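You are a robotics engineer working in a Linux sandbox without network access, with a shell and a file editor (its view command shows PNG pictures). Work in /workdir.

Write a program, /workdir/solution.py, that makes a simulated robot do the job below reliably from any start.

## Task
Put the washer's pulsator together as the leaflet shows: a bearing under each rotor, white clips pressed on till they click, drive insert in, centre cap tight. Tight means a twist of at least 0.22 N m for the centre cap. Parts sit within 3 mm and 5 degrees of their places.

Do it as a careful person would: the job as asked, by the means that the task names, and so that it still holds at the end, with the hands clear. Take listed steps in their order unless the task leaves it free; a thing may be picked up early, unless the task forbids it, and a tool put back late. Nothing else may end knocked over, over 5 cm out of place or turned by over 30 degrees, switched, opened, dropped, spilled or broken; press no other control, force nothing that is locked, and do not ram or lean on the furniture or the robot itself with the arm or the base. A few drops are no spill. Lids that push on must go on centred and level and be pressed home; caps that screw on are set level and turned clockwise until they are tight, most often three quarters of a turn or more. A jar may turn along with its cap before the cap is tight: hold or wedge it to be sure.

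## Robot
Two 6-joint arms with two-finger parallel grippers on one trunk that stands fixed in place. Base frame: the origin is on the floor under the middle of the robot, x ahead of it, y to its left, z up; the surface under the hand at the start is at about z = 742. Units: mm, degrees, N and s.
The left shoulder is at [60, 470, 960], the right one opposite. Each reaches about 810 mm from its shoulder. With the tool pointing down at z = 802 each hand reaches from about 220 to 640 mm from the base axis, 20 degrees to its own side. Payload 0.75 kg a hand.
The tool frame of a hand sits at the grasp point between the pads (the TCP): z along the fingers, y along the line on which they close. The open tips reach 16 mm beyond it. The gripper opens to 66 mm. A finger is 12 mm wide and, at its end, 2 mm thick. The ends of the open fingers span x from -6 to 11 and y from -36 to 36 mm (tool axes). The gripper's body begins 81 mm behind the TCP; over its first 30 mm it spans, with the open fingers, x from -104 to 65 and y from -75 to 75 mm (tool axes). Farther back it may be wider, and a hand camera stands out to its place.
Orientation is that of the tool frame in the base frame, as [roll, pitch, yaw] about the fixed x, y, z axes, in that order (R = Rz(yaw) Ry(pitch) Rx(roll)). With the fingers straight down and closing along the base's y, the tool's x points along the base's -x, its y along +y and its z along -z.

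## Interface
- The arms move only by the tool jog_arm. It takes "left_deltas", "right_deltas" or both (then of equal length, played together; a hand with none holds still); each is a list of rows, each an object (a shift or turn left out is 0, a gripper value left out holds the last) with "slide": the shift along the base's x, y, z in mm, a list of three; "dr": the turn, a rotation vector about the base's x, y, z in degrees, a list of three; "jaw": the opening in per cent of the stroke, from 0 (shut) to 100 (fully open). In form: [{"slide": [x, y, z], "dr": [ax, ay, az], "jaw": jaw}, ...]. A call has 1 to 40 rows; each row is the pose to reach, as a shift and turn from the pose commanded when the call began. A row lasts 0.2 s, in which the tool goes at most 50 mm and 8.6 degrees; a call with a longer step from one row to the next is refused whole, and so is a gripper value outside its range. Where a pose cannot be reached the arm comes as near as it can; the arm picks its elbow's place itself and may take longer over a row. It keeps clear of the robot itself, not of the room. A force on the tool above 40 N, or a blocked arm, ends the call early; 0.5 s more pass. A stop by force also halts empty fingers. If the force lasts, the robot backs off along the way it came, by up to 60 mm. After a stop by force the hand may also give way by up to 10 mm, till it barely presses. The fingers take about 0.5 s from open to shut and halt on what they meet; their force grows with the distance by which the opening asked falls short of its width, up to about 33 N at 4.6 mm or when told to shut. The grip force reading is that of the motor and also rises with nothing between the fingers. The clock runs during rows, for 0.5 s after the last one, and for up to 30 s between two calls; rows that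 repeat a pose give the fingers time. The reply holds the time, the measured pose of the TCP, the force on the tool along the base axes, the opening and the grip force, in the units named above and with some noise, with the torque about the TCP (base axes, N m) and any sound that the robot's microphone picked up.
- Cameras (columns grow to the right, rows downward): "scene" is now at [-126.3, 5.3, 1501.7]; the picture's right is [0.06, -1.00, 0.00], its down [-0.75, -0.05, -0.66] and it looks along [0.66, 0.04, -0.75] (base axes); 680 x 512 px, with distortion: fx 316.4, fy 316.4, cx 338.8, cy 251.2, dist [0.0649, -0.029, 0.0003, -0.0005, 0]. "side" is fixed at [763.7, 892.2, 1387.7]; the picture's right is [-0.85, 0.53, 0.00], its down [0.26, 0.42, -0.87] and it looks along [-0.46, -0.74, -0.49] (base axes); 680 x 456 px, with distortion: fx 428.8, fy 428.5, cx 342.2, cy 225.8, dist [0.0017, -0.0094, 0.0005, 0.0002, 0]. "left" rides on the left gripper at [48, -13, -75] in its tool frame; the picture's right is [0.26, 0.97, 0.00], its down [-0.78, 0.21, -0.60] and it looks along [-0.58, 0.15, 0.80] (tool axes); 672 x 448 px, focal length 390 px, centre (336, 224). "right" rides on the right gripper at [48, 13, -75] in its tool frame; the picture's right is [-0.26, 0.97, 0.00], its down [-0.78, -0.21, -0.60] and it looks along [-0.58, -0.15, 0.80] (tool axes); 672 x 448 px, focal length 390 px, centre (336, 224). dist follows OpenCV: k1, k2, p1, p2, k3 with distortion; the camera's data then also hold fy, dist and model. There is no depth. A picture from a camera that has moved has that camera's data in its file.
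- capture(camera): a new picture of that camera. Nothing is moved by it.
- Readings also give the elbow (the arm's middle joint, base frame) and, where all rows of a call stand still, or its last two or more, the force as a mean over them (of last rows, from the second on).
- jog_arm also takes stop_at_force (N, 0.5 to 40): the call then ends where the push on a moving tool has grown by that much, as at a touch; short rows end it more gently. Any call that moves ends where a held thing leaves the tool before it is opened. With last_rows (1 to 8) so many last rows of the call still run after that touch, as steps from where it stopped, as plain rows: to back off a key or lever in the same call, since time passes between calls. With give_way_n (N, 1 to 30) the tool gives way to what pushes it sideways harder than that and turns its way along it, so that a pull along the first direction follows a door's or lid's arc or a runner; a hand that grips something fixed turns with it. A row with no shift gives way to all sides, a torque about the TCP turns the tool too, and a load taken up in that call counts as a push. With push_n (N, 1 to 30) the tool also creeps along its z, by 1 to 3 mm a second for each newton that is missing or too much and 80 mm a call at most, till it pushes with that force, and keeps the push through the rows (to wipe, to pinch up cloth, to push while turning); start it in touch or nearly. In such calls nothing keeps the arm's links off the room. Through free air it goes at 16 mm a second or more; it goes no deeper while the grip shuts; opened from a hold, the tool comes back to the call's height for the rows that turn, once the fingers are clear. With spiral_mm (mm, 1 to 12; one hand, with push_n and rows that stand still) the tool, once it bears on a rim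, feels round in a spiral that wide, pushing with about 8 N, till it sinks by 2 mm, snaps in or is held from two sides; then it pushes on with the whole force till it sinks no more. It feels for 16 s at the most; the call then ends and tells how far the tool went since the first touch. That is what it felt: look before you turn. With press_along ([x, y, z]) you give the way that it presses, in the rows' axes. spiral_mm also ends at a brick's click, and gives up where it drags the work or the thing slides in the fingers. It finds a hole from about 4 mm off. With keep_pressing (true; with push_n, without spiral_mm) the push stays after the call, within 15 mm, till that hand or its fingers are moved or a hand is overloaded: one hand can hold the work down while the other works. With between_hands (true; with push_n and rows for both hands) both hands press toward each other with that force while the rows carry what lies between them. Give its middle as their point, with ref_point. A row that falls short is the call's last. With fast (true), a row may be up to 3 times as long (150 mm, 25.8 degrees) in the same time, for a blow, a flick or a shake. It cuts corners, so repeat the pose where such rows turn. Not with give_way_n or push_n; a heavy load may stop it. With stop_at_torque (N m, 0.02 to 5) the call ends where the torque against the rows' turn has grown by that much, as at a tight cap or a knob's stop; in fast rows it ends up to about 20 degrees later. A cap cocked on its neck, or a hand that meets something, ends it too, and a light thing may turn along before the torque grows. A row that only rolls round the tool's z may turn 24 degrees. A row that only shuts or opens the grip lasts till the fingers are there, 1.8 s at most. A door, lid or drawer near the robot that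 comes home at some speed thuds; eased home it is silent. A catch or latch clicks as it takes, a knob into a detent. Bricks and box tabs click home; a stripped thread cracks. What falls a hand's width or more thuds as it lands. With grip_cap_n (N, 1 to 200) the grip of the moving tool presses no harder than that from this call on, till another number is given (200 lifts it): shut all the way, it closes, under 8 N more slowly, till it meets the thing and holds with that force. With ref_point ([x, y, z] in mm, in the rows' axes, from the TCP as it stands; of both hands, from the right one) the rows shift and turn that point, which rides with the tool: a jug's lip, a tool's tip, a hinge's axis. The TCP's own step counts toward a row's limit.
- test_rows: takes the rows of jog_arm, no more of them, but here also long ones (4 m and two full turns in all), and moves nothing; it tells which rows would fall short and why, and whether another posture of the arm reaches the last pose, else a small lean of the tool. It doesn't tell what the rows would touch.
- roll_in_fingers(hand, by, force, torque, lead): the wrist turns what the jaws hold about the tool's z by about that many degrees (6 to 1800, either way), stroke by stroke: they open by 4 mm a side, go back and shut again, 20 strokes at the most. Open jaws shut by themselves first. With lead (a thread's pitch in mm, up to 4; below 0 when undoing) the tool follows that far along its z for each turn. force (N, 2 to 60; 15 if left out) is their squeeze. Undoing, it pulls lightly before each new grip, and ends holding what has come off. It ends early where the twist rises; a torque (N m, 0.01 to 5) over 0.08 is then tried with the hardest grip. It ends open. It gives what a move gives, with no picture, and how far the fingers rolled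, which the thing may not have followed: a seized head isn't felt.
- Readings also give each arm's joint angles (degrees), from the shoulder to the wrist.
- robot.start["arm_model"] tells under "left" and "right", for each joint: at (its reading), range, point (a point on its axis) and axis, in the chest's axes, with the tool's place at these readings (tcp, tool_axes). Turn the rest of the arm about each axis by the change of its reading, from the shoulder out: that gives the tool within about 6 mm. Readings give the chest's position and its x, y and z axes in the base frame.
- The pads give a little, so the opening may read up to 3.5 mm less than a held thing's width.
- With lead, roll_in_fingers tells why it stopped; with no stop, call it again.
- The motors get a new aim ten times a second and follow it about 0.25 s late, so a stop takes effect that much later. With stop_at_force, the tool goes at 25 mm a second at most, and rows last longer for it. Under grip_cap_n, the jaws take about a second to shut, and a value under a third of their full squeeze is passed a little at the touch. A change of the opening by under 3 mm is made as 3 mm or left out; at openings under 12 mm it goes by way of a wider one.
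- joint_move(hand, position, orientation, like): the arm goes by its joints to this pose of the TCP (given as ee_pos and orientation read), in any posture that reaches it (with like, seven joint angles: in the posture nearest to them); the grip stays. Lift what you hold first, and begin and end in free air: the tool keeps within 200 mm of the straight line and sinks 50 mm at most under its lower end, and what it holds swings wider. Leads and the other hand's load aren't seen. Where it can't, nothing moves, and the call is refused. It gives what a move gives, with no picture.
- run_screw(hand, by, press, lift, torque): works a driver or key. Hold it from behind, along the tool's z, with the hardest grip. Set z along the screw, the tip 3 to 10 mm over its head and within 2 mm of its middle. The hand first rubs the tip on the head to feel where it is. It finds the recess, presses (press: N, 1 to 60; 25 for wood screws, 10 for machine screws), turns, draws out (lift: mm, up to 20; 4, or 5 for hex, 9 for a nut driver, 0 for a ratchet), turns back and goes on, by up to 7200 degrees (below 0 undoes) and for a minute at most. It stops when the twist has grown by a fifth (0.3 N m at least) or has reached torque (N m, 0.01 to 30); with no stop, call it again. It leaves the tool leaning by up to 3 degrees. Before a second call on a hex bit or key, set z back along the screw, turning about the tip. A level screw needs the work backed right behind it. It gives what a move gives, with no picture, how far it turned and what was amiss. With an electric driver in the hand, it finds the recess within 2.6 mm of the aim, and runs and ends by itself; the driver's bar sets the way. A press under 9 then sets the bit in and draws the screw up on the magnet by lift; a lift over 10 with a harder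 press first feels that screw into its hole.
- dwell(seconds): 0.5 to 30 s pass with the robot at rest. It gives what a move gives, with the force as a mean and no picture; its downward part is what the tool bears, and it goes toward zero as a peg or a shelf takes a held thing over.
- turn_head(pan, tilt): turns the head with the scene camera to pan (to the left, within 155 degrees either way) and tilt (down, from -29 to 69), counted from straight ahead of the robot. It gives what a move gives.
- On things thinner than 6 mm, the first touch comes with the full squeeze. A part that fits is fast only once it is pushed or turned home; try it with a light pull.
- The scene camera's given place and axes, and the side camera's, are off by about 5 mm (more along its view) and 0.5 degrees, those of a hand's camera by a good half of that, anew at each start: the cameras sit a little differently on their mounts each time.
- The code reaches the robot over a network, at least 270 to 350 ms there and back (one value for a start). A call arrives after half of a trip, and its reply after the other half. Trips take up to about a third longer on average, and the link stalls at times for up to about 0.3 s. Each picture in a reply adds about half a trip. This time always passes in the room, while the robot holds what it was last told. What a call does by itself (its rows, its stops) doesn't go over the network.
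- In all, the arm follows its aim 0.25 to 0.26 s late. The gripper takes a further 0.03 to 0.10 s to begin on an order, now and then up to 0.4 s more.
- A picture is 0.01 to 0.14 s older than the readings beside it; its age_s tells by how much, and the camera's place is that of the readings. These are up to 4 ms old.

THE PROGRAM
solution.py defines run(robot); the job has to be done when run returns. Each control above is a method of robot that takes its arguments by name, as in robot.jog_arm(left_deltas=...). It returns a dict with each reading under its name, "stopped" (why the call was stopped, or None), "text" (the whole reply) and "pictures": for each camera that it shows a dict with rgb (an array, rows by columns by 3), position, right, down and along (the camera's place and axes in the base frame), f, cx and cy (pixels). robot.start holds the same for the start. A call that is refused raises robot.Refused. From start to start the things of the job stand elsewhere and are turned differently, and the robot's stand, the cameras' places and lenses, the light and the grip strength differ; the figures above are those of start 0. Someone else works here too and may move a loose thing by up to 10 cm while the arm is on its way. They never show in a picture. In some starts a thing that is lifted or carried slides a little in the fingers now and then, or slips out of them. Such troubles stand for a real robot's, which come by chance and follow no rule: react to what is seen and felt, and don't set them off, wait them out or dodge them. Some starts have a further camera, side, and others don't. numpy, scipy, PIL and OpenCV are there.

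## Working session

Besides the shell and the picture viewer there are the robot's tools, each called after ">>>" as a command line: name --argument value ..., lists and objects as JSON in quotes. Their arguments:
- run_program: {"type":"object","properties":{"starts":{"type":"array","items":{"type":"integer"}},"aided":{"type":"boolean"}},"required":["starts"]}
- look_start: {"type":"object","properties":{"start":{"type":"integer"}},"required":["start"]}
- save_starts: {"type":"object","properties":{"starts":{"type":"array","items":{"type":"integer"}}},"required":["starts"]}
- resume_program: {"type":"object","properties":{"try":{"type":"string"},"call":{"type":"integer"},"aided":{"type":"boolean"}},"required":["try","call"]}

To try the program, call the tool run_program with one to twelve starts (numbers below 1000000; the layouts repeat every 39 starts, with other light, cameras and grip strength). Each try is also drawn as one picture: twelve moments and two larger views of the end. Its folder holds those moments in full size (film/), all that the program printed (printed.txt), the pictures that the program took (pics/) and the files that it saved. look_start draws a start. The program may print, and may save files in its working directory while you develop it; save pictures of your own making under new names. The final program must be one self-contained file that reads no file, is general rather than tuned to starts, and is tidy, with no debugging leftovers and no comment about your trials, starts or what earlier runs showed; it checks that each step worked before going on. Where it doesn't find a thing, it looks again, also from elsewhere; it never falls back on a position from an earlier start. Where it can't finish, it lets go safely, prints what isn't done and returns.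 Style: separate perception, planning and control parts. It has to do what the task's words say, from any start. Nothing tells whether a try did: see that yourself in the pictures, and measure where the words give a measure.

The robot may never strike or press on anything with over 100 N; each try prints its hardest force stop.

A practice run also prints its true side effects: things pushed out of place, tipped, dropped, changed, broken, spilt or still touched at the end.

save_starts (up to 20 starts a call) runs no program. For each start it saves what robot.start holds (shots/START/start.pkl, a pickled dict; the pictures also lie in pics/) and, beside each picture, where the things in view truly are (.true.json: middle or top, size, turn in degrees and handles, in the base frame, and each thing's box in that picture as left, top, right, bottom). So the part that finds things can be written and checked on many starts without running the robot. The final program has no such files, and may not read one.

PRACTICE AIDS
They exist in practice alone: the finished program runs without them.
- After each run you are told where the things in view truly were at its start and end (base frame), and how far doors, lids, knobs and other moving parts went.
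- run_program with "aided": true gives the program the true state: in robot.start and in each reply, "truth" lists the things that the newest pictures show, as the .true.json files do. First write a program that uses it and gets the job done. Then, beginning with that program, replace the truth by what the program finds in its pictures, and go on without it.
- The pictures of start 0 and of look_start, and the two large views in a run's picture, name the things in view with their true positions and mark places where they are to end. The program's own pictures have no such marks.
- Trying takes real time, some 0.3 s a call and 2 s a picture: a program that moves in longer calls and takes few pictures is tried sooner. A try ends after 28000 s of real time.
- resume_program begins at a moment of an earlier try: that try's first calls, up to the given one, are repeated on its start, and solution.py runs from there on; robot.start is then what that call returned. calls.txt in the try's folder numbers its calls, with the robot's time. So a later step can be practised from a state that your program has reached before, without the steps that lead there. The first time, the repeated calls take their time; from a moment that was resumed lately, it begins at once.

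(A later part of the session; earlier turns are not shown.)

>>> run_program --starts '[4,21,33,35]' --aided true

```text
start 4: the program ran to its end; ended at 143 s after 81 calls; force stops 0; side effects: none; picture: runs/007_start4/film.png
truly, at the start (base frame, mm): rotor bearing middle [440.0, 233.0, 762.0], turned -102.0 degrees; small rotor middle [683.0, 390.0, 765.0], turned -37.0 degrees; rotor bearing middle [528.0, 214.0, 762.0], turned -102.0 degrees; small rotor middle [552.0, 327.0, 765.0], turned -85.0 degrees; rotor bearing middle [616.0, 196.0, 762.0], turned -102.0 degrees; small rotor middle [635.0, 297.0, 765.0], turned 36.0 degrees; drive insert middle [264.0, -210.0, 756.0], turned -151.0 degrees; rotor clip middle [366.0, -229.0, 761.0], turned -142.0 degrees; rotor clip middle [400.0, -175.0, 761.0], turned -155.0 degrees; rotor clip middle [548.0, -272.0, 761.0], turned 113.0 degrees; centre cap middle [459.0, -205.0, 770.0], turned 134.0 degrees; pulsator disc middle [494.0, 2.0, 787.0], turned -102.0 degrees; pulsator parts board middle [494.0, 2.0, 755.0], turned -102.0 degrees
truly, at the end (base frame, mm): rotor bearing middle [440.0, 233.0, 762.0], turned -102.0 degrees; small rotor middle [683.0, 390.0, 765.0], turned -37.0 degrees; rotor bearing middle [528.0, 214.0, 762.0], turned -102.0 degrees; small rotor middle [552.0, 327.0, 765.0], turned -85.0 degrees; rotor bearing middle [616.0, 196.0, 762.0], turned -102.0 degrees; small rotor middle [635.0, 297.0, 765.0], turned 36.0 degrees; drive insert middle [264.0, -210.0, 756.0], turned -151.0 degrees; rotor clip middle [366.0, -229.0, 761.0], turned -142.0 degrees; rotor clip middle [400.0, -175.0, 761.0], turned -155.0 degrees; rotor clip middle [548.0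, -272.0, 761.0], turned 113.0 degrees; centre cap middle [459.0, -205.0, 770.0], turned 134.0 degrees
1  1.34 -0.58  0.43]
left 3 miss [ -1.19  -0.13 -14.82] play [0.25 0.84 0.36 0.25 0.28 0.38] [ 0.91  0.55 -0.07  0.17]
left 4 miss [ 4.13 -3.36  2.2 ] play [0.24 0.85 0.14 0.24 0.22 0.38] [ 0.13  0.55 -0.32  0.08]
left 5 miss [-3.18  2.76  8.21] play [0.25 0.76 0.21 0.24 0.27 0.39] [0.52 0.52 0.57 0.24]
left 6 miss [  1.33   0.86 -11.54] play [0.25 0.9  0.21 0.24 0.27 0.39] [-0.37  0.44 -0.33  0.1 ]
[495.03   4.81 781.21] -101.28601961084458 [ 0.2   0.05 -0.3   0.3   0.72  1.19 -0.06  0.07 -0.93 -1.52  1.03  0.13 -0.27  0.03]
[0, 0, 0] [ 1.36 -0.27  1.45][-1.02  0.02 -2.53][-1.13  0.63 -0.04] seen [-0.22  0.24 -0.06]
[0, 0, -10] [-0.14  0.48  3.16][-0.13 -0.53  1.66][-0.12 -0.43  1.66] seen [-0.57  0.23 -0.11]
[2, 0, -10] [-0.64  1.48  2.66][0.08 0.59 0.97][ 1.78 -1.09  1.06] seen [-0.48  0.04 -0.07]
[2, -2, -14] [ 1.16 -0.71  1.46][-1.11 -0.12  0.27][0.7  1.   1.48] seen [-0.45 -0.13 -0.11]
[0, 0, -18] [-0.03 -1.5   5.65][-1.22  0.42  3.08][-0.12  0.24 -0.12] seen [-0.53 -0.15  0.06]
[0, 0, -22] [-0.44 -0.77  0.67][-1.22  0.4  -2.41][ 1.67 -1.37  6.36] seen [-0.45  0.22 -0.31]
[0.19 1.35 0.17 0.1  0.13 0.12]
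right 0 miss [ 4.67 -1.07 -8.72] play [0.25 0.88 0.44 0.3  0.3  0.39] [-2.12  5.78  0.09  5.57]
right 1 miss [-1.04 -0.33 -1.07] play [0.25 0.9  0.44 0.3  0.31 0.39] [ 0.94 -0.42  0.94  0.49]
right 2 miss [-1.71  0.61 -2.44] play [0.25 0.82 0.39 0.32 0.29 0.39] [ 0.51 -1.52  0.55  0.32]
right 3 miss [-0.51 -1.77 -7.38] play [0.25 0.82 0.43 0.33 0.31 0.39] [ 1.89 -1.64  0.14  0.28]
right 4 miss [ 1.93  2.48 -1.89] play [0.25 1.14 0.43 0.31 0.22 0.39] [ 1.75 -1.56 -0.22  0.28]
right 5 miss [-0.26 -3.08  0.19] play [0.25 1.02 0.44 0.31 0.28 0.39] [ 0.26 -1.5  -0.72  0.2 ]
right 6 miss [-1.58  1.72 -9.1 ] play [0.26 1.15 0.44 0.31 0.28 0.38] [ 0.31 -0.36  0.65  0.21]
[496.85   7.95 781.78] -101.256162449964 [-0.07 -0.43  0.08  2.29 -2.16  4.15  0.34  0.02 -1.52 -1.37  1.19  0.11 -0.15  0.05]
[0, 0, 0] [0.4  0.96 3.35][ 0.24 -0.54  0.97][ 0.82 -0.74  1.93] seen [0.46 0.17 0.29]
[0, 0, -10] [-1.71  0.37 -0.25][ 0.24 -0.28  1.46][-0.89  0.63  1.19] seen [ 0.4  -0.02  0.23]
[2, 0, -10] [-0.64 -0.05 -0.19][1.05 0.57 5.74][0.56 1.41 2.33] seen [0.5  0.01 0.62]
[2, -2, -14] [ 0.5  -1.09  0.13][-0.62  0.33 -1.85][-0.02 -0.5  -0.89] seen [0.38 0.17 0.5 ]
[0, 0, -18] [-0.64 -1.   -4.56][ 2.62  2.42 10.66][-0.27  0.74 -3.16] seen [0.31 0.19 0.28]
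[0, 0, -22] [-1.14 -1.7  -4.47][-0.59 -1.86  4.09][-1.06 -1.35 -1.09] seen [0.2 0.1 0.2]
[0.17 1.29 0.36 0.1  0.13 0.14]

start 21: the program ran to its end; ended at 148 s after 81 calls; force stops 0; side effects: none; picture: runs/007_start21/film.png
truly, at the start (base frame, mm): rotor bearing middle [431.0, 264.0, 764.0], turned -102.0 degrees; small rotor middle [429.0, 473.0, 767.0], turned 162.0 degrees; rotor bearing middle [520.0, 246.0, 764.0], turned -102.0 degrees; small rotor middle [673.0, 283.0, 767.0], turned 167.0 degrees; rotor bearing middle [608.0, 228.0, 764.0], turned -102.0 degrees; small rotor middle [706.0, 407.0, 767.0], turned -119.0 degrees; drive insert middle [529.0, -246.0, 770.0], turned -79.0 degrees; rotor clip middle [256.0, -105.0, 751.0], turned -173.0 degrees; rotor clip middle [340.0, -207.0, 763.0], turned -107.0 degrees; rotor clip middle [595.0, -207.0, 763.0], turned 13.0 degrees; centre cap middle [381.0, -340.0, 772.0], turned -68.0 degrees; pulsator disc middle [486.0, 34.0, 790.0], turned -102.0 degrees; pulsator parts board middle [486.0, 34.0, 757.0], turned -102.0 degrees
truly, at the end (base frame, mm): rotor bearing middle [431.0, 264.0, 764.0], turned -102.0 degrees; small rotor middle [429.0, 473.0, 767.0], turned 162.0 degrees; rotor bearing middle [520.0, 246.0, 764.0], turned -102.0 degrees; small rotor middle [673.0, 283.0, 767.0], turned 167.0 degrees; rotor bearing middle [608.0, 228.0, 764.0], turned -102.0 degrees; small rotor middle [706.0, 407.0, 767.0], turned -119.0 degrees; drive insert middle [529.0, -246.0, 770.0], turned -79.0 degrees; rotor clip middle [256.0, -105.0, 751.0], turned -173.0 degrees; rotor clip middle [340.0, -207.0, 763.0], turned -107.0 degrees; rotor clip middle [595.0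, -207.0, 763.0], turned 13.0 degrees; centre cap middle [381.0, -340.0, 772.0], turned -68.0 degrees
 [ -0.2   -1.06 -12.28] play [0.25 0.89 0.44 0.31 0.3  0.37] [-0.49  0.58 -0.09  0.13]
left 4 miss [ 3.44 -3.29  5.78] play [0.24 0.9  0.15 0.28 0.22 0.37] [-0.16  0.47 -0.26  0.05]
left 5 miss [-2.68  1.85  4.98] play [0.24 0.82 0.22 0.28 0.26 0.37] [0.34 0.16 0.6  0.17]
left 6 miss [  0.26   1.74 -14.41] play [0.25 0.94 0.22 0.28 0.26 0.37] [-0.12  0.09  0.1   0.06]
[485.81  32.92 782.04] -101.45959545883113 [ 0.18  0.08 -0.12 -0.69  0.14 -1.71 -0.06  0.01 -1.99  0.17 -1.77  0.02  0.1  -0.01]
[0, 0, 0] [ 1.86 -2.    2.25][ 0.37 -0.39  1.97][-0.22  1.88 -0.74] seen [-0.13  0.04 -0.06]
[0, 0, -10] [-0.68  1.69  2.26][-0.38 -2.6   4.17][-1.48  2.87 -3.12] seen [-0.23  0.35 -0.17]
[2, 0, -10] [-1.37 -0.01  0.58][ 0.11  0.1  -0.02][ 0.41 -0.2  -0.22] seen [0.04 0.15 0.07]
[2, -2, -14] [ 1.62 -0.4   0.07][ 2.83 -2.68  4.96][-1.98  1.49 -3.32] seen [-0.11  0.02 -0.  ]
[0, 0, -18] [ 2.85 -0.79  4.56][-0.95  2.29 -2.12][ 3.64 -1.39  5.65] seen [-0.09 -0.01 -0.23]
[0, 0, -22] [-0.72  0.6  -4.13][-1.53  0.89 -2.93][ 0.65 -1.2   5.07] seen [-0.21  0.06 -0.19]
[0.15 1.21 0.19 0.11 0.27 0.12]
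right 0 miss [  0.76  -2.76 -11.43] play [0.25 0.92 0.47 0.29 0.31 0.39] [-0.32 -0.95  2.33  6.07]
right 1 miss [-2.56 -0.85 -0.62] play [0.25 0.86 0.42 0.29 0.29 0.31] [ 0.57 -0.99 -0.78  0.49]
right 2 miss [ 0.01  1.04 -1.08] play [0.25 0.75 0.34 0.31 0.26 0.29] [-0.1   0.26 -0.13  0.23]
right 3 miss [ 1.68 -0.03  9.44] play [0.25 0.77 0.4  0.31 0.29 0.29] [ 0.88 -1.31  0.28  0.2 ]
right 4 miss [  2.19   2.37 -18.36] play [0.25 0.78 0.4  0.3  0.28 0.29] [ 1.09 -1.09  0.02  0.22]
right 5 miss [-1.93 -4.03  2.7 ] play [0.25 0.67 0.4  0.3  0.33 0.29] [ 0.2  -0.15 -0.36  0.04]
right 6 miss [ 0.08  3.26 -9.61] play [0.26 0.85 0.41 0.3  0.33 0.29] [ 0.02 -0.34 -0.21  0.12]
[484.    32.27 782.91] -101.79109194953116 [-0.52 -0.33  0.31  0.88  1.05  5.69  0.15 -0.02  0.79 -0.28 -0.64  0.44  0.09  0.05]
[0, 0, 0] [0.12 0.15 0.43][-0.24 -0.3   0.6 ][ 0.81 -1.97  0.22] seen [-0.02 -0.14  0.17]
[0, 0, -10] [-0.68 -0.77 -0.87][-0.1  -0.55  3.01][-0.19  0.46  5.89] seen [-0.13  0.03  0.28]
[2, 0, -10] [0.21 0.46 3.3 ][-0.51 -0.42 -1.06][ 1.03  0.25 -0.09] seen [-0.2  -0.07 -0.16]
[2, -2, -14] [-0.71  0.13  1.54][-0.59  0.54 -0.86][-0.22 -1.28 -0.85] seen [-0.09  0.01  0.11]
[0, 0, -18] [-0.54 -0.71 -0.56][-0.16 -0.28 -0.35][ 1.01 -0.68 -0.05] seen [-0.18  0.09 -0.06]
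[0, 0, -22] [ 1.09 -0.22  3.62][-0.5   0.18  3.13][ 0.38 -0.11  0.74] seen [-0.02 -0.05  0.19]
[0.16 1.5  0.37 0.14 0.14 0.12]

start 33: the program ran to its end; ended at 154 s after 81 calls; force stops 0; side effects: none; picture: runs/007_start33/film.png
truly, at the start (base frame, mm): rotor bearing middle [423.0, 184.0, 768.0], turned -102.0 degrees; small rotor middle [354.0, 212.0, 768.0], turned 170.0 degrees; rotor bearing middle [511.0, 165.0, 768.0], turned -102.0 degrees; small rotor middle [456.0, 393.0, 770.0], turned 75.0 degrees; rotor bearing middle [599.0, 147.0, 768.0], turned -102.0 degrees; small rotor middle [549.0, 294.0, 771.0], turned 156.0 degrees; drive insert middle [351.0, -228.0, 774.0], turned -73.0 degrees; rotor clip middle [417.0, -498.0, 755.0], turned -50.0 degrees; rotor clip middle [262.0, -208.0, 755.0], turned 137.0 degrees; rotor clip middle [614.0, -359.0, 755.0], turned 118.0 degrees; centre cap middle [263.0, -400.0, 776.0], turned 174.0 degrees; pulsator disc middle [476.0, -47.0, 794.0], turned -102.0 degrees; pulsator parts board middle [476.0, -47.0, 761.0], turned -102.0 degrees; teal t-shirt middle [675.0, -455.0, 778.0], its own corners (two of the hem, then the upper outer ends) [[731.0, -451.0, 750.0], [706.0, -510.0, 750.0], [662.0, -555.0, 750.0], [634.0, -430.0, 749.0]], the middle of its top edge [668.0, -509.0, 776.0], 21% lying open; pulsator leaflet middle [778.0, -94.0, 881.0], turned -101.0 degrees
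truly, at the end (base frame, mm): rotor bearing middle [423.0, 184.0, 768.0], turned -102.0 degrees; small rotor middle [354.0, 212.0, 768.0], turned 170.0 degrees; rotor bearing middle [511.0, 165.0, 768.0], turned -102.0 degrees; small rotor middle [456.0, 393.0, 770.0], turned 75.0 degrees; rotor bearing middle [599.0, 147.0, 768.0], turned -102.0 degrees; small rotor middle [549.0, 294.0, 771.0], turned 156.0 degrees; drive insert middle [351.0, -228.0, 774.0], turned -73.0 degrees; rotor clip middle [417.0, -498.0, 755.0], turned -50.0 degrees; rotor clip middle [262.0, -208.0, 755.0], turned 137.0 degrees; rotor clip middle [614.0, -359.0, 755.0], turned 118.0 degrees; centre cap middle [263.0, -400.0, 776.0], turned 174.0 degrees
 [ 0.34 -0.73  0.09  0.32]
left 3 miss [-0.24  0.64 -7.82] play [0.25 0.74 0.34 0.3  0.28 0.37] [-1.87 -0.63 -0.75  0.07]
left 4 miss [ 1.19 -2.7  -3.08] play [0.24 0.75 0.34 0.28 0.23 0.37] [-0.28 -0.67  0.29  0.05]
left 5 miss [-3.31  1.11  0.39] play [0.25 0.61 0.35 0.28 0.28 0.37] [-0.04  0.33 -0.42  0.07]
left 6 miss [ 3.65  0.6  -7.66] play [0.25 0.72 0.35 0.28 0.28 0.37] [-0.23  0.38  0.15  0.1 ]
[475.29 -42.47 786.03] -101.45120585668954 [ 0.3   0.34 -0.12  1.21  2.42 -5.09 -0.12 -0.03  1.18  1.61 -1.35  0.03 -0.16 -0.06]
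[0, 0, 0] [ 0.4  -0.06  1.57][-1.46 -0.01 -0.57][ 1.6  -0.35  0.01] seen [-0.09  0.11  0.26]
[0, 0, -10] [-1.56  2.11 -4.79][ 0.55 -1.33  7.33][-2.12  0.48 -2.34] seen [0.14 0.08 0.31]
[2, 0, -10] [-0.5   0.38  6.65][ 1.09 -0.71  4.64][ 0.9  -0.67  2.64] seen [-0.03  0.16  0.29]
[2, -2, -14] [ 1.69  0.95 -0.28][-0.05 -0.34 -3.25][ 0.09 -0.29 -3.27] seen [ 0.13 -0.18  0.09]
[0, 0, -18] [ 0.02 -0.55  1.34][ 0.51 -0.06  1.53][0.27 0.13 0.23] seen [0.22 0.03 0.01]
[0, 0, -22] [-1.48  1.56 -6.87][-1.25  0.4   0.98][ 0.63 -1.21  0.42] seen [0.19 0.17 0.44]
[0.14 1.34 0.18 0.1  0.09 0.15]
right 0 miss [  0.64  -1.39 -11.17] play [0.25 0.86 0.46 0.29 0.31 0.38] [-1.08  4.5  -2.18  5.01]
right 1 miss [-0.76 -1.16  3.68] play [0.25 0.67 0.42 0.29 0.31 0.38] None
right 2 miss [-1.16 -0.08 -1.95] play [0.25 0.62 0.4  0.31 0.29 0.38] [-2.96 -2.28  1.48  0.29]
right 3 miss [  2.01  -0.67 -15.26] play [0.25 0.74 0.45 0.31 0.31 0.38] [ 0.61  0.78 -1.    0.19]
right 4 miss [1.83 3.93 4.68] play [0.24 0.75 0.14 0.29 0.21 0.38] [ 0.81 -1.73 -0.24  0.24]
right 5 miss [-0.18 -4.28  9.77] play [0.24 0.67 0.22 0.29 0.26 0.38] [-0.48  0.07 -0.58  0.07]
right 6 miss [ -2.31   3.45 -11.54] play [0.24 0.8  0.22 0.29 0.26 0.38] [ 0.61 -0.06  0.5   0.24]
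[477.9  -39.25 787.39] -101.22861433367832 [-0.51 -0.27 -0.05  3.95 -1.99  0.9   0.17 -0.12 -2.05 -2.19  2.64  0.04  0.16  0.02]
[0, 0, 0] [-0.79 -0.11  0.61][-1.01 -1.15  0.65][-0.02  0.03  3.48] seen [ 0.25 -0.02 -0.01]
[0, 0, -10] [ 0.26 -0.51  3.15][-0.01  0.88  0.62][-0.64  0.02 -0.02] seen [ 0.18 -0.06  0.01]
[2, 0, -10] [ 2.15 -4.48 -2.43][-0.09  0.41 -0.18][ 0.08 -0.59 -0.67] seen [ 0.2  -0.02  0.08]
[2, -2, -14] [0.43 1.36 1.76][0.26 1.73 0.34][-0.25 -0.74 -0.52] seen [ 0.46 -0.09  0.29]
[0, 0, -18] [-0.89 -0.85 -2.52][ 0.24 -0.29 -0.95][ 0.45 -0.15  0.69] seen [0.23 0.19 0.31]
[0, 0, -22] [-0.44 -0.36 -2.56][-0.2  -0.12 -1.93][-0.46  1.36  1.92] seen [0.27 0.05 0.29]
[0.11 1.21 0.28 0.13 0.09 0.14]

start 35: the program ran to its end; ended at 148 s after 81 calls; force stops 0; side effects: none; picture: runs/007_start35/film.png
truly, at the start (base frame, mm): rotor bearing middle [443.0, 302.0, 759.0], turned -95.0 degrees; small rotor middle [422.0, 393.0, 762.0], turned -166.0 degrees; rotor bearing middle [533.0, 294.0, 759.0], turned -95.0 degrees; small rotor middle [636.0, 497.0, 760.0], turned -2.0 degrees; rotor bearing middle [623.0, 286.0, 759.0], turned -95.0 degrees; small rotor middle [455.0, 476.0, 762.0], turned 72.0 degrees; drive insert middle [404.0, -168.0, 765.0], turned -96.0 degrees; rotor clip middle [442.0, -108.0, 758.0], turned -57.0 degrees; rotor clip middle [422.0, -309.0, 758.0], turned -75.0 degrees; rotor clip middle [315.0, -103.0, 746.0], turned -60.0 degrees; centre cap middle [464.0, -203.0, 767.0], turned 111.0 degrees; pulsator disc middle [523.0, 79.0, 784.0], turned -95.0 degrees; pulsator parts board middle [523.0, 79.0, 752.0], turned -95.0 degrees
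truly, at the end (base frame, mm): rotor bearing middle [443.0, 302.0, 759.0], turned -95.0 degrees; small rotor middle [422.0, 393.0, 762.0], turned -166.0 degrees; rotor bearing middle [533.0, 294.0, 759.0], turned -95.0 degrees; small rotor middle [636.0, 497.0, 760.0], turned -2.0 degrees; rotor bearing middle [623.0, 286.0, 759.0], turned -95.0 degrees; small rotor middle [455.0, 476.0, 762.0], turned 72.0 degrees; drive insert middle [404.0, -168.0, 765.0], turned -96.0 degrees; rotor clip middle [442.0, -108.0, 758.0], turned -57.0 degrees; rotor clip middle [422.0, -309.0, 758.0], turned -75.0 degrees; rotor clip middle [315.0, -103.0, 746.0], turned -60.0 degrees; centre cap middle [464.0, -203.0, 767.0], turned 111.0 degrees
4 0.61 0.27 0.26 0.26 0.36] [ 0.56 -0.82  1.14  0.23]
left 3 miss [ -0.05  -0.11 -15.66] play [0.25 0.74 0.31 0.29 0.27 0.36] [ 0.33 -2.21  0.75  0.12]
left 4 miss [ 3.63 -1.48  2.03] play [0.24 0.75 0.14 0.27 0.19 0.36] [ 0.24 -1.45  0.57  0.22]
left 5 miss [-3.39  0.75  6.46] play [0.25 0.64 0.22 0.27 0.24 0.36] [-0.24 -0.19 -0.77  0.2 ]
left 6 miss [  3.79   1.68 -12.39] play [0.25 0.76 0.22 0.27 0.24 0.36] [-0.24 -0.77  0.4   0.23]
[533.36  86.08 779.58] -95.18436745863028 [-1.49  0.26 -0.4   6.   -1.72 -0.33  0.11 -0.13 -0.28  0.52  1.76  0.06 -0.   -0.01]
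[0, 0, 0] [-0.15 -0.65  0.83][-0.16 -0.45  0.1 ][ 0.16  0.39 -0.68] seen [-0.1  -0.41  0.14]
[0, 0, -10] [-0.47  1.63 -0.48][-1.95  0.31 -1.3 ][0.   1.43 1.97] seen [-0.   -0.48  0.18]
[2, 0, -10] [ 1.07 -0.48  8.41][1.24 0.51 4.73][-0.49  0.49 -2.75] seen [-0.25 -0.39  0.12]
[2, -2, -14] [-0.41 -0.92  1.64][0.06 0.96 0.34][-0.32 -0.16 -0.15] seen [ 0.06 -0.34  0.09]
[0, 0, -18] [0.73 1.88 2.95][-0.66  0.74 -3.51][ 0.49 -0.46 -0.42] seen [-0.13 -0.18  0.02]
[0, 0, -22] [ 0.12 -0.95  4.65][-0.25 -0.83 -0.51][ 0.26 -1.05  2.74] seen [-0.16 -0.26  0.38]
[0.1  1.36 0.54 0.1  0.29 0.13]
right 0 miss [  2.55  -1.13 -12.2 ] play [0.25 0.82 0.43 0.3  0.3  0.39] [ 5.19 11.92  1.13  4.5 ]
right 1 miss [-0.6  -1.77 -2.99] play [0.24 0.84 0.36 0.26 0.26 0.32] None
right 2 miss [-3.09  2.19  2.3 ] play [0.23 0.69 0.24 0.26 0.2  0.28] [-0.56  4.87 -0.49  0.24]
right 3 miss [ 3.67 -0.78  2.61] play [0.23 0.74 0.29 0.26 0.22 0.28] [-2.4  -2.01 -0.36  0.96]
right 4 miss [ 1.37  2.47 -9.37] play [0.22 0.75 0.29 0.24 0.16 0.28] None
right 5 miss [-1.51 -2.65  8.39] play [0.23 0.67 0.29 0.24 0.21 0.29] [-0.63  0.5   0.14  0.22]
right 6 miss [ -1.34   0.8  -14.84] play [0.23 0.79 0.3  0.24 0.21 0.29] [0.45 0.9  0.08 0.26]
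[526.45  75.13 776.67] -96.04233728518025 [ 1.04  0.91 -1.19 -3.91  0.58  3.97 -0.05 -0.05  2.57  0.94 -1.26 -0.22  0.13  0.03]
[0, 0, 0] [ 0.58  0.04 -0.1 ][ 0.39 -0.62  0.57][-2.13  1.43 -0.09] seen [-0.05  0.44  0.02]
[0, 0, -10] [-0.13 -2.09 -1.3 ][-0.78  0.37  4.52][1.1  0.46 5.26] seen [0.11 0.52 0.28]
[2, 0, -10] [-0.49 -0.67  2.74][0.16 0.79 1.49][ 0.1   0.08 -1.92] seen [0.15 0.46 0.3 ]
[2, -2, -14] [ 2.2   0.38 10.  ][-0.29 -1.28 -3.48][-0.59  0.99 -0.17] seen [0.04 0.37 0.11]
[0, 0, -18] [ 0.36 -0.15 -0.37][-0.31 -0.1  -0.16][-1.36  1.36 -0.47] seen [0.   0.29 0.08]
[0, 0, -22] [ 0.58 -1.75 -0.77][ 0.16 -1.   -1.73][-0.06  0.   -0.86] seen [ 0.02  0.21 -0.06]
[0.15 1.43 0.41 0.1  0.23 0.19]
```

```bash
cd /workdir; head -15 runs/007_start{33,35}/printed.txt | tr -s ' '
```

```text
==> runs/007_start33/printed.txt <==
left 0 miss [ 1.94 0.13 -11.41] play [0.25 0.86 0.44 0.3 0.3 0.38] [ 9.95 3.23 -4.89 5.66]
left 1 miss [-2.71 1.44 -0.3 ] play [0.25 0.79 0.4 0.3 0.3 0.38] [ 4.36 3.32 -2.22 1.72]
left 2 miss [ 1.05 -0.43 -0.26] play [0.24 0.67 0.31 0.27 0.26 0.37] [ 0.34 -0.73 0.09 0.32]
left 3 miss [-0.24 0.64 -7.82] play [0.25 0.74 0.34 0.3 0.28 0.37] [-1.87 -0.63 -0.75 0.07]
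left 4 miss [ 1.19 -2.7 -3.08] play [0.24 0.75 0.34 0.28 0.23 0.37] [-0.28 -0.67 0.29 0.05]
left 5 miss [-3.31 1.11 0.39] play [0.25 0.61 0.35 0.28 0.28 0.37] [-0.04 0.33 -0.42 0.07]
left 6 miss [ 3.65 0.6 -7.66] play [0.25 0.72 0.35 0.28 0.28 0.37] [-0.23 0.38 0.15 0.1 ]
[475.29 -42.47 786.03] -101.45120585668954 [ 0.3 0.34 -0.12 1.21 2.42 -5.09 -0.12 -0.03 1.18 1.61 -1.35 0.03 -0.16 -0.06]
[0, 0, 0] [ 0.4 -0.06 1.57][-1.46 -0.01 -0.57][ 1.6 -0.35 0.01] seen [-0.09 0.11 0.26]
[0, 0, -10] [-1.56 2.11 -4.79][ 0.55 -1.33 7.33][-2.12 0.48 -2.34] seen [0.14 0.08 0.31]
[2, 0, -10] [-0.5 0.38 6.65][ 1.09 -0.71 4.64][ 0.9 -0.67 2.64] seen [-0.03 0.16 0.29]
[2, -2, -14] [ 1.69 0.95 -0.28][-0.05 -0.34 -3.25][ 0.09 -0.29 -3.27] seen [ 0.13 -0.18 0.09]
[0, 0, -18] [ 0.02 -0.55 1.34][ 0.51 -0.06 1.53][0.27 0.13 0.23] seen [0.22 0.03 0.01]
[0, 0, -22] [-1.48 1.56 -6.87][-1.25 0.4 0.98][ 0.63 -1.21 0.42] seen [0.19 0.17 0.44]
[0.14 1.34 0.18 0.1 0.09 0.15]

==> runs/007_start35/printed.txt <==
left 0 miss [ 2.67 -3.47 -7.44] play [0.25 0.86 0.43 0.3 0.3 0.38] [-4.66 -0.79 -4.73 7.58]
left 1 miss [-3.61 2.48 -0.45] play [0.24 0.7 0.33 0.26 0.28 0.38] [1.89 1.3 1.84 0.66]
left 2 miss [ 0.58 -0.28 -2.24] play [0.24 0.61 0.27 0.26 0.26 0.36] [ 0.56 -0.82 1.14 0.23]
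left 3 miss [ -0.05 -0.11 -15.66] play [0.25 0.74 0.31 0.29 0.27 0.36] [ 0.33 -2.21 0.75 0.12]
left 4 miss [ 3.63 -1.48 2.03] play [0.24 0.75 0.14 0.27 0.19 0.36] [ 0.24 -1.45 0.57 0.22]
left 5 miss [-3.39 0.75 6.46] play [0.25 0.64 0.22 0.27 0.24 0.36] [-0.24 -0.19 -0.77 0.2 ]
left 6 miss [ 3.79 1.68 -12.39] play [0.25 0.76 0.22 0.27 0.24 0.36] [-0.24 -0.77 0.4 0.23]
[533.36 86.08 779.58] -95.18436745863028 [-1.49 0.26 -0.4 6. -1.72 -0.33 0.11 -0.13 -0.28 0.52 1.76 0.06 -0. -0.01]
[0, 0, 0] [-0.15 -0.65 0.83][-0.16 -0.45 0.1 ][ 0.16 0.39 -0.68] seen [-0.1 -0.41 0.14]
[0, 0, -10] [-0.47 1.63 -0.48][-1.95 0.31 -1.3 ][0. 1.43 1.97] seen [-0. -0.48 0.18]
[2, 0, -10] [ 1.07 -0.48 8.41][1.24 0.51 4.73][-0.49 0.49 -2.75] seen [-0.25 -0.39 0.12]
[2, -2, -14] [-0.41 -0.92 1.64][0.06 0.96 0.34][-0.32 -0.16 -0.15] seen [ 0.06 -0.34 0.09]
[0, 0, -18] [0.73 1.88 2.95][-0.66 0.74 -3.51][ 0.49 -0.46 -0.42] seen [-0.13 -0.18 0.02]
[0, 0, -22] [ 0.12 -0.95 4.65][-0.25 -0.83 -0.51][ 0.26 -1.05 2.74] seen [-0.16 -0.26 0.38]
[0.1 1.36 0.54 0.1 0.29 0.13]
```

```bash
cd /workdir && ls && wc -l src/*.py dev/*.py && cat src/00_head.py
```

```text
dev
pics
runs
shots
solution.py
src
start0
tmp
  148 src/00_head.py
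  157 src/10_camera.py
   57 src/20_calib.py
  172 src/60_arm.py
   27 dev/cal0.py
   13 dev/crop0.py
   15 dev/crop1.py
   32 dev/dots0.py
   19 dev/dots1.py
   55 dev/dots2.py
   33 dev/kin.py
    5 dev/load.py
   16 dev/mosaic.py
   11 dev/t_spot.py
   12 dev/tab.py
   35 dev/x1.py
   35 dev/x2.py
   22 dev/x3.py
   32 dev/x4.py
   46 dev/xlib.py
  942 total
"""Assembles a washer's pulsator in the leaflet's order: insert, cap, bearings, rotors, clips.

Units are mm, degrees and N. The file has four parts: geometry, perception, planning, control.
"""
from dataclasses import dataclass, replace

import cv2
import numpy as np
from scipy import ndimage
from scipy.optimize import least_squares
from scipy.spatial import cKDTree

# ======================================================================================
# Geometry
# ======================================================================================

X, Y, Z = np.eye(3)


def norm(v):
    return float(np.linalg.norm(v))


def unit(v):
    return np.asarray(v, float) / max(norm(v), 1e-12)


def rot(vector):
    """Rotation matrix of a rotation vector."""
    return cv2.Rodrigues(np.radians(np.asarray(vector, float)))[0]


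def rotvec(matrix):
    """Rotation vector of a rotation matrix."""
    skew = np.array([matrix[2, 1] - matrix[1, 2], matrix[0, 2] - matrix[2, 0], matrix[1, 0] - matrix[0, 1]])
    if np.trace(matrix) < -0.99:
        return np.degrees(cv2.Rodrigues(matrix)[0].ravel())
    return unit(skew) * np.degrees(np.arctan2(norm(skew), np.trace(matrix) - 1))


def angle_between(a, b):
    return float(np.degrees(np.arctan2(norm(np.cross(a, b)), np.dot(a, b))))


def swing(a, b):
    """The smallest rotation that takes direction a to direction b."""
    axis = np.cross(a, b)
    return rot((unit(axis) if norm(axis) > 1e-9 else X) * angle_between(a, b))


def heading(v):
    return float(np.degrees(np.arctan2(v[1], v[0])))


def wrap(angle, period=360.0):
    return (angle + period / 2) % period - period / 2


def circle(radius, z, count=48, first=0.0):
    a = np.radians(first) + np.arange(count) * 2 * np.pi / count
    return np.column_stack([radius * np.cos(a), radius * np.sin(a), np.full(count, float(z))])


class Pose:
    """A rigid frame: origin p and axes R (columns)."""

    def __init__(self, p=(0, 0, 0), R=None):
        self.p = np.array(p, float)
        self.R = np.eye(3) if R is None else R

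    def __matmul__(self, other):
        if isinstance(other, Pose):
            return Pose(self.p + self.R @ other.p, self.R @ other.R)
        return np.asarray(other, float) @ self.R.T + self.p

    @property
    def axis(self):
        return self.R[:, 2]

    def inverse(self):
        return Pose(-self.R.T @ self.p, self.R.T)

    def shifted(self, shift):
        return Pose(self.p + shift, self.R)

    def turned(self, R, about):
        return Pose(about + R @ (self.p - about), R @ self.R)

    def toward(self, other, share):
        return Pose(self.p + share * (other.p - self.p), rot(share * rotvec(other.R @ self.R.T)) @ self.R)

    def gap_to(self, other):
        """Distance and angle to another pose."""
        return norm(other.p - self.p), norm(rotvec(other.R @ self.R.T))


# The arms: waist, shoulder, elbow, forearm roll, wrist pitch and tool roll.
SIDES = ("left", "right")
SHOULDER = {"left": np.array([60.0, 470.0, 960.0]), "right": np.array([60.0, -470.0, 960.0])}
UPPER_ARM, UPPER_ARM_CRANK, FOREARM, HAND = 305.7, 11.31, 299.9, 199.8
STROKE = 66.0
FINGER_TIP = 16.0


def forward(side, q, with_jacobian=False):
    """Tool pose at joint angles q; the Jacobian is per radian."""
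    waist = rot(Z * q[0])
    elbow = SHOULDER[side] + waist @ rot(Y * (q[1] + UPPER_ARM_CRANK))[:, 2] * UPPER_ARM
    forearm = waist @ rot(Y * (q[1] + q[2]))
    wrist = elbow + forearm[:, 2] * FOREARM
    hand = forearm @ rot(Z * q[3]) @ rot(Y * q[4])
    tool = Pose(wrist + hand[:, 2] * HAND, hand @ rot(Z * q[5]))
    if not with_jacobian:
        return tool
    axes = np.array([Z, waist[:, 1], waist[:, 1], forearm[:, 2], hand[:, 1], hand[:, 2]])
    pivots = np.array([SHOULDER[side], SHOULDER[side], elbow, wrist, wrist, wrist])
    return tool, np.vstack([np.cross(axes, tool.p - pivots).T, axes.T])


def stretch(side, tool):
    """Distance from the shoulder to the wrist."""
    return norm(tool.p - tool.axis * HAND - SHOULDER[side])


def inverse(side, tool):
    """Joint angles for a tool pose, elbow up; beyond the reach, those of the stretched arm."""
    wrist = tool.p - tool.axis * HAND - SHOULDER[side]
    span = min(norm(wrist), UPPER_ARM + FOREARM - 1e-3)
    slope = angle_between(Z, wrist)
    upper = np.degrees(np.arccos((UPPER_ARM ** 2 + span ** 2 - FOREARM ** 2) / (2 * UPPER_ARM * span)))
    lower = np.degrees(np.arccos((FOREARM ** 2 + span ** 2 - UPPER_ARM ** 2) / (2 * FOREARM * span)))
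    m = (rot(Z * heading(wrist)) @ rot(Y * (slope + lower))).T @ tool.R
    return np.array([heading(wrist), slope - upper - UPPER_ARM_CRANK, upper + lower + UPPER_ARM_CRANK,
                     heading(m[:, 2]), angle_between(Z, m[:, 2]), heading([-m[2, 0], m[2, 1]])])


def hand_axes(facing, lean):
    """Tool axes with the fingers closing level: the camera faces that way, and the fingers lean out that way."""
    return rot(Z * facing) @ rot(Y * (180 - lean))


# The disc's frame: origin in the middle of its dotted face, x through a peg.
DISC_RADIUS = 140.0
BOARD_TOP, BENCH_TOP = -28.0, -40.0
BOARD_HALF = np.array([160.0, 420.0])
PEGS = circle(88.0, 0.0, 3)
PEG_SHOULDER, PEG_TOP = 28.5, 36.0
HUB_TOP = 12.7
```

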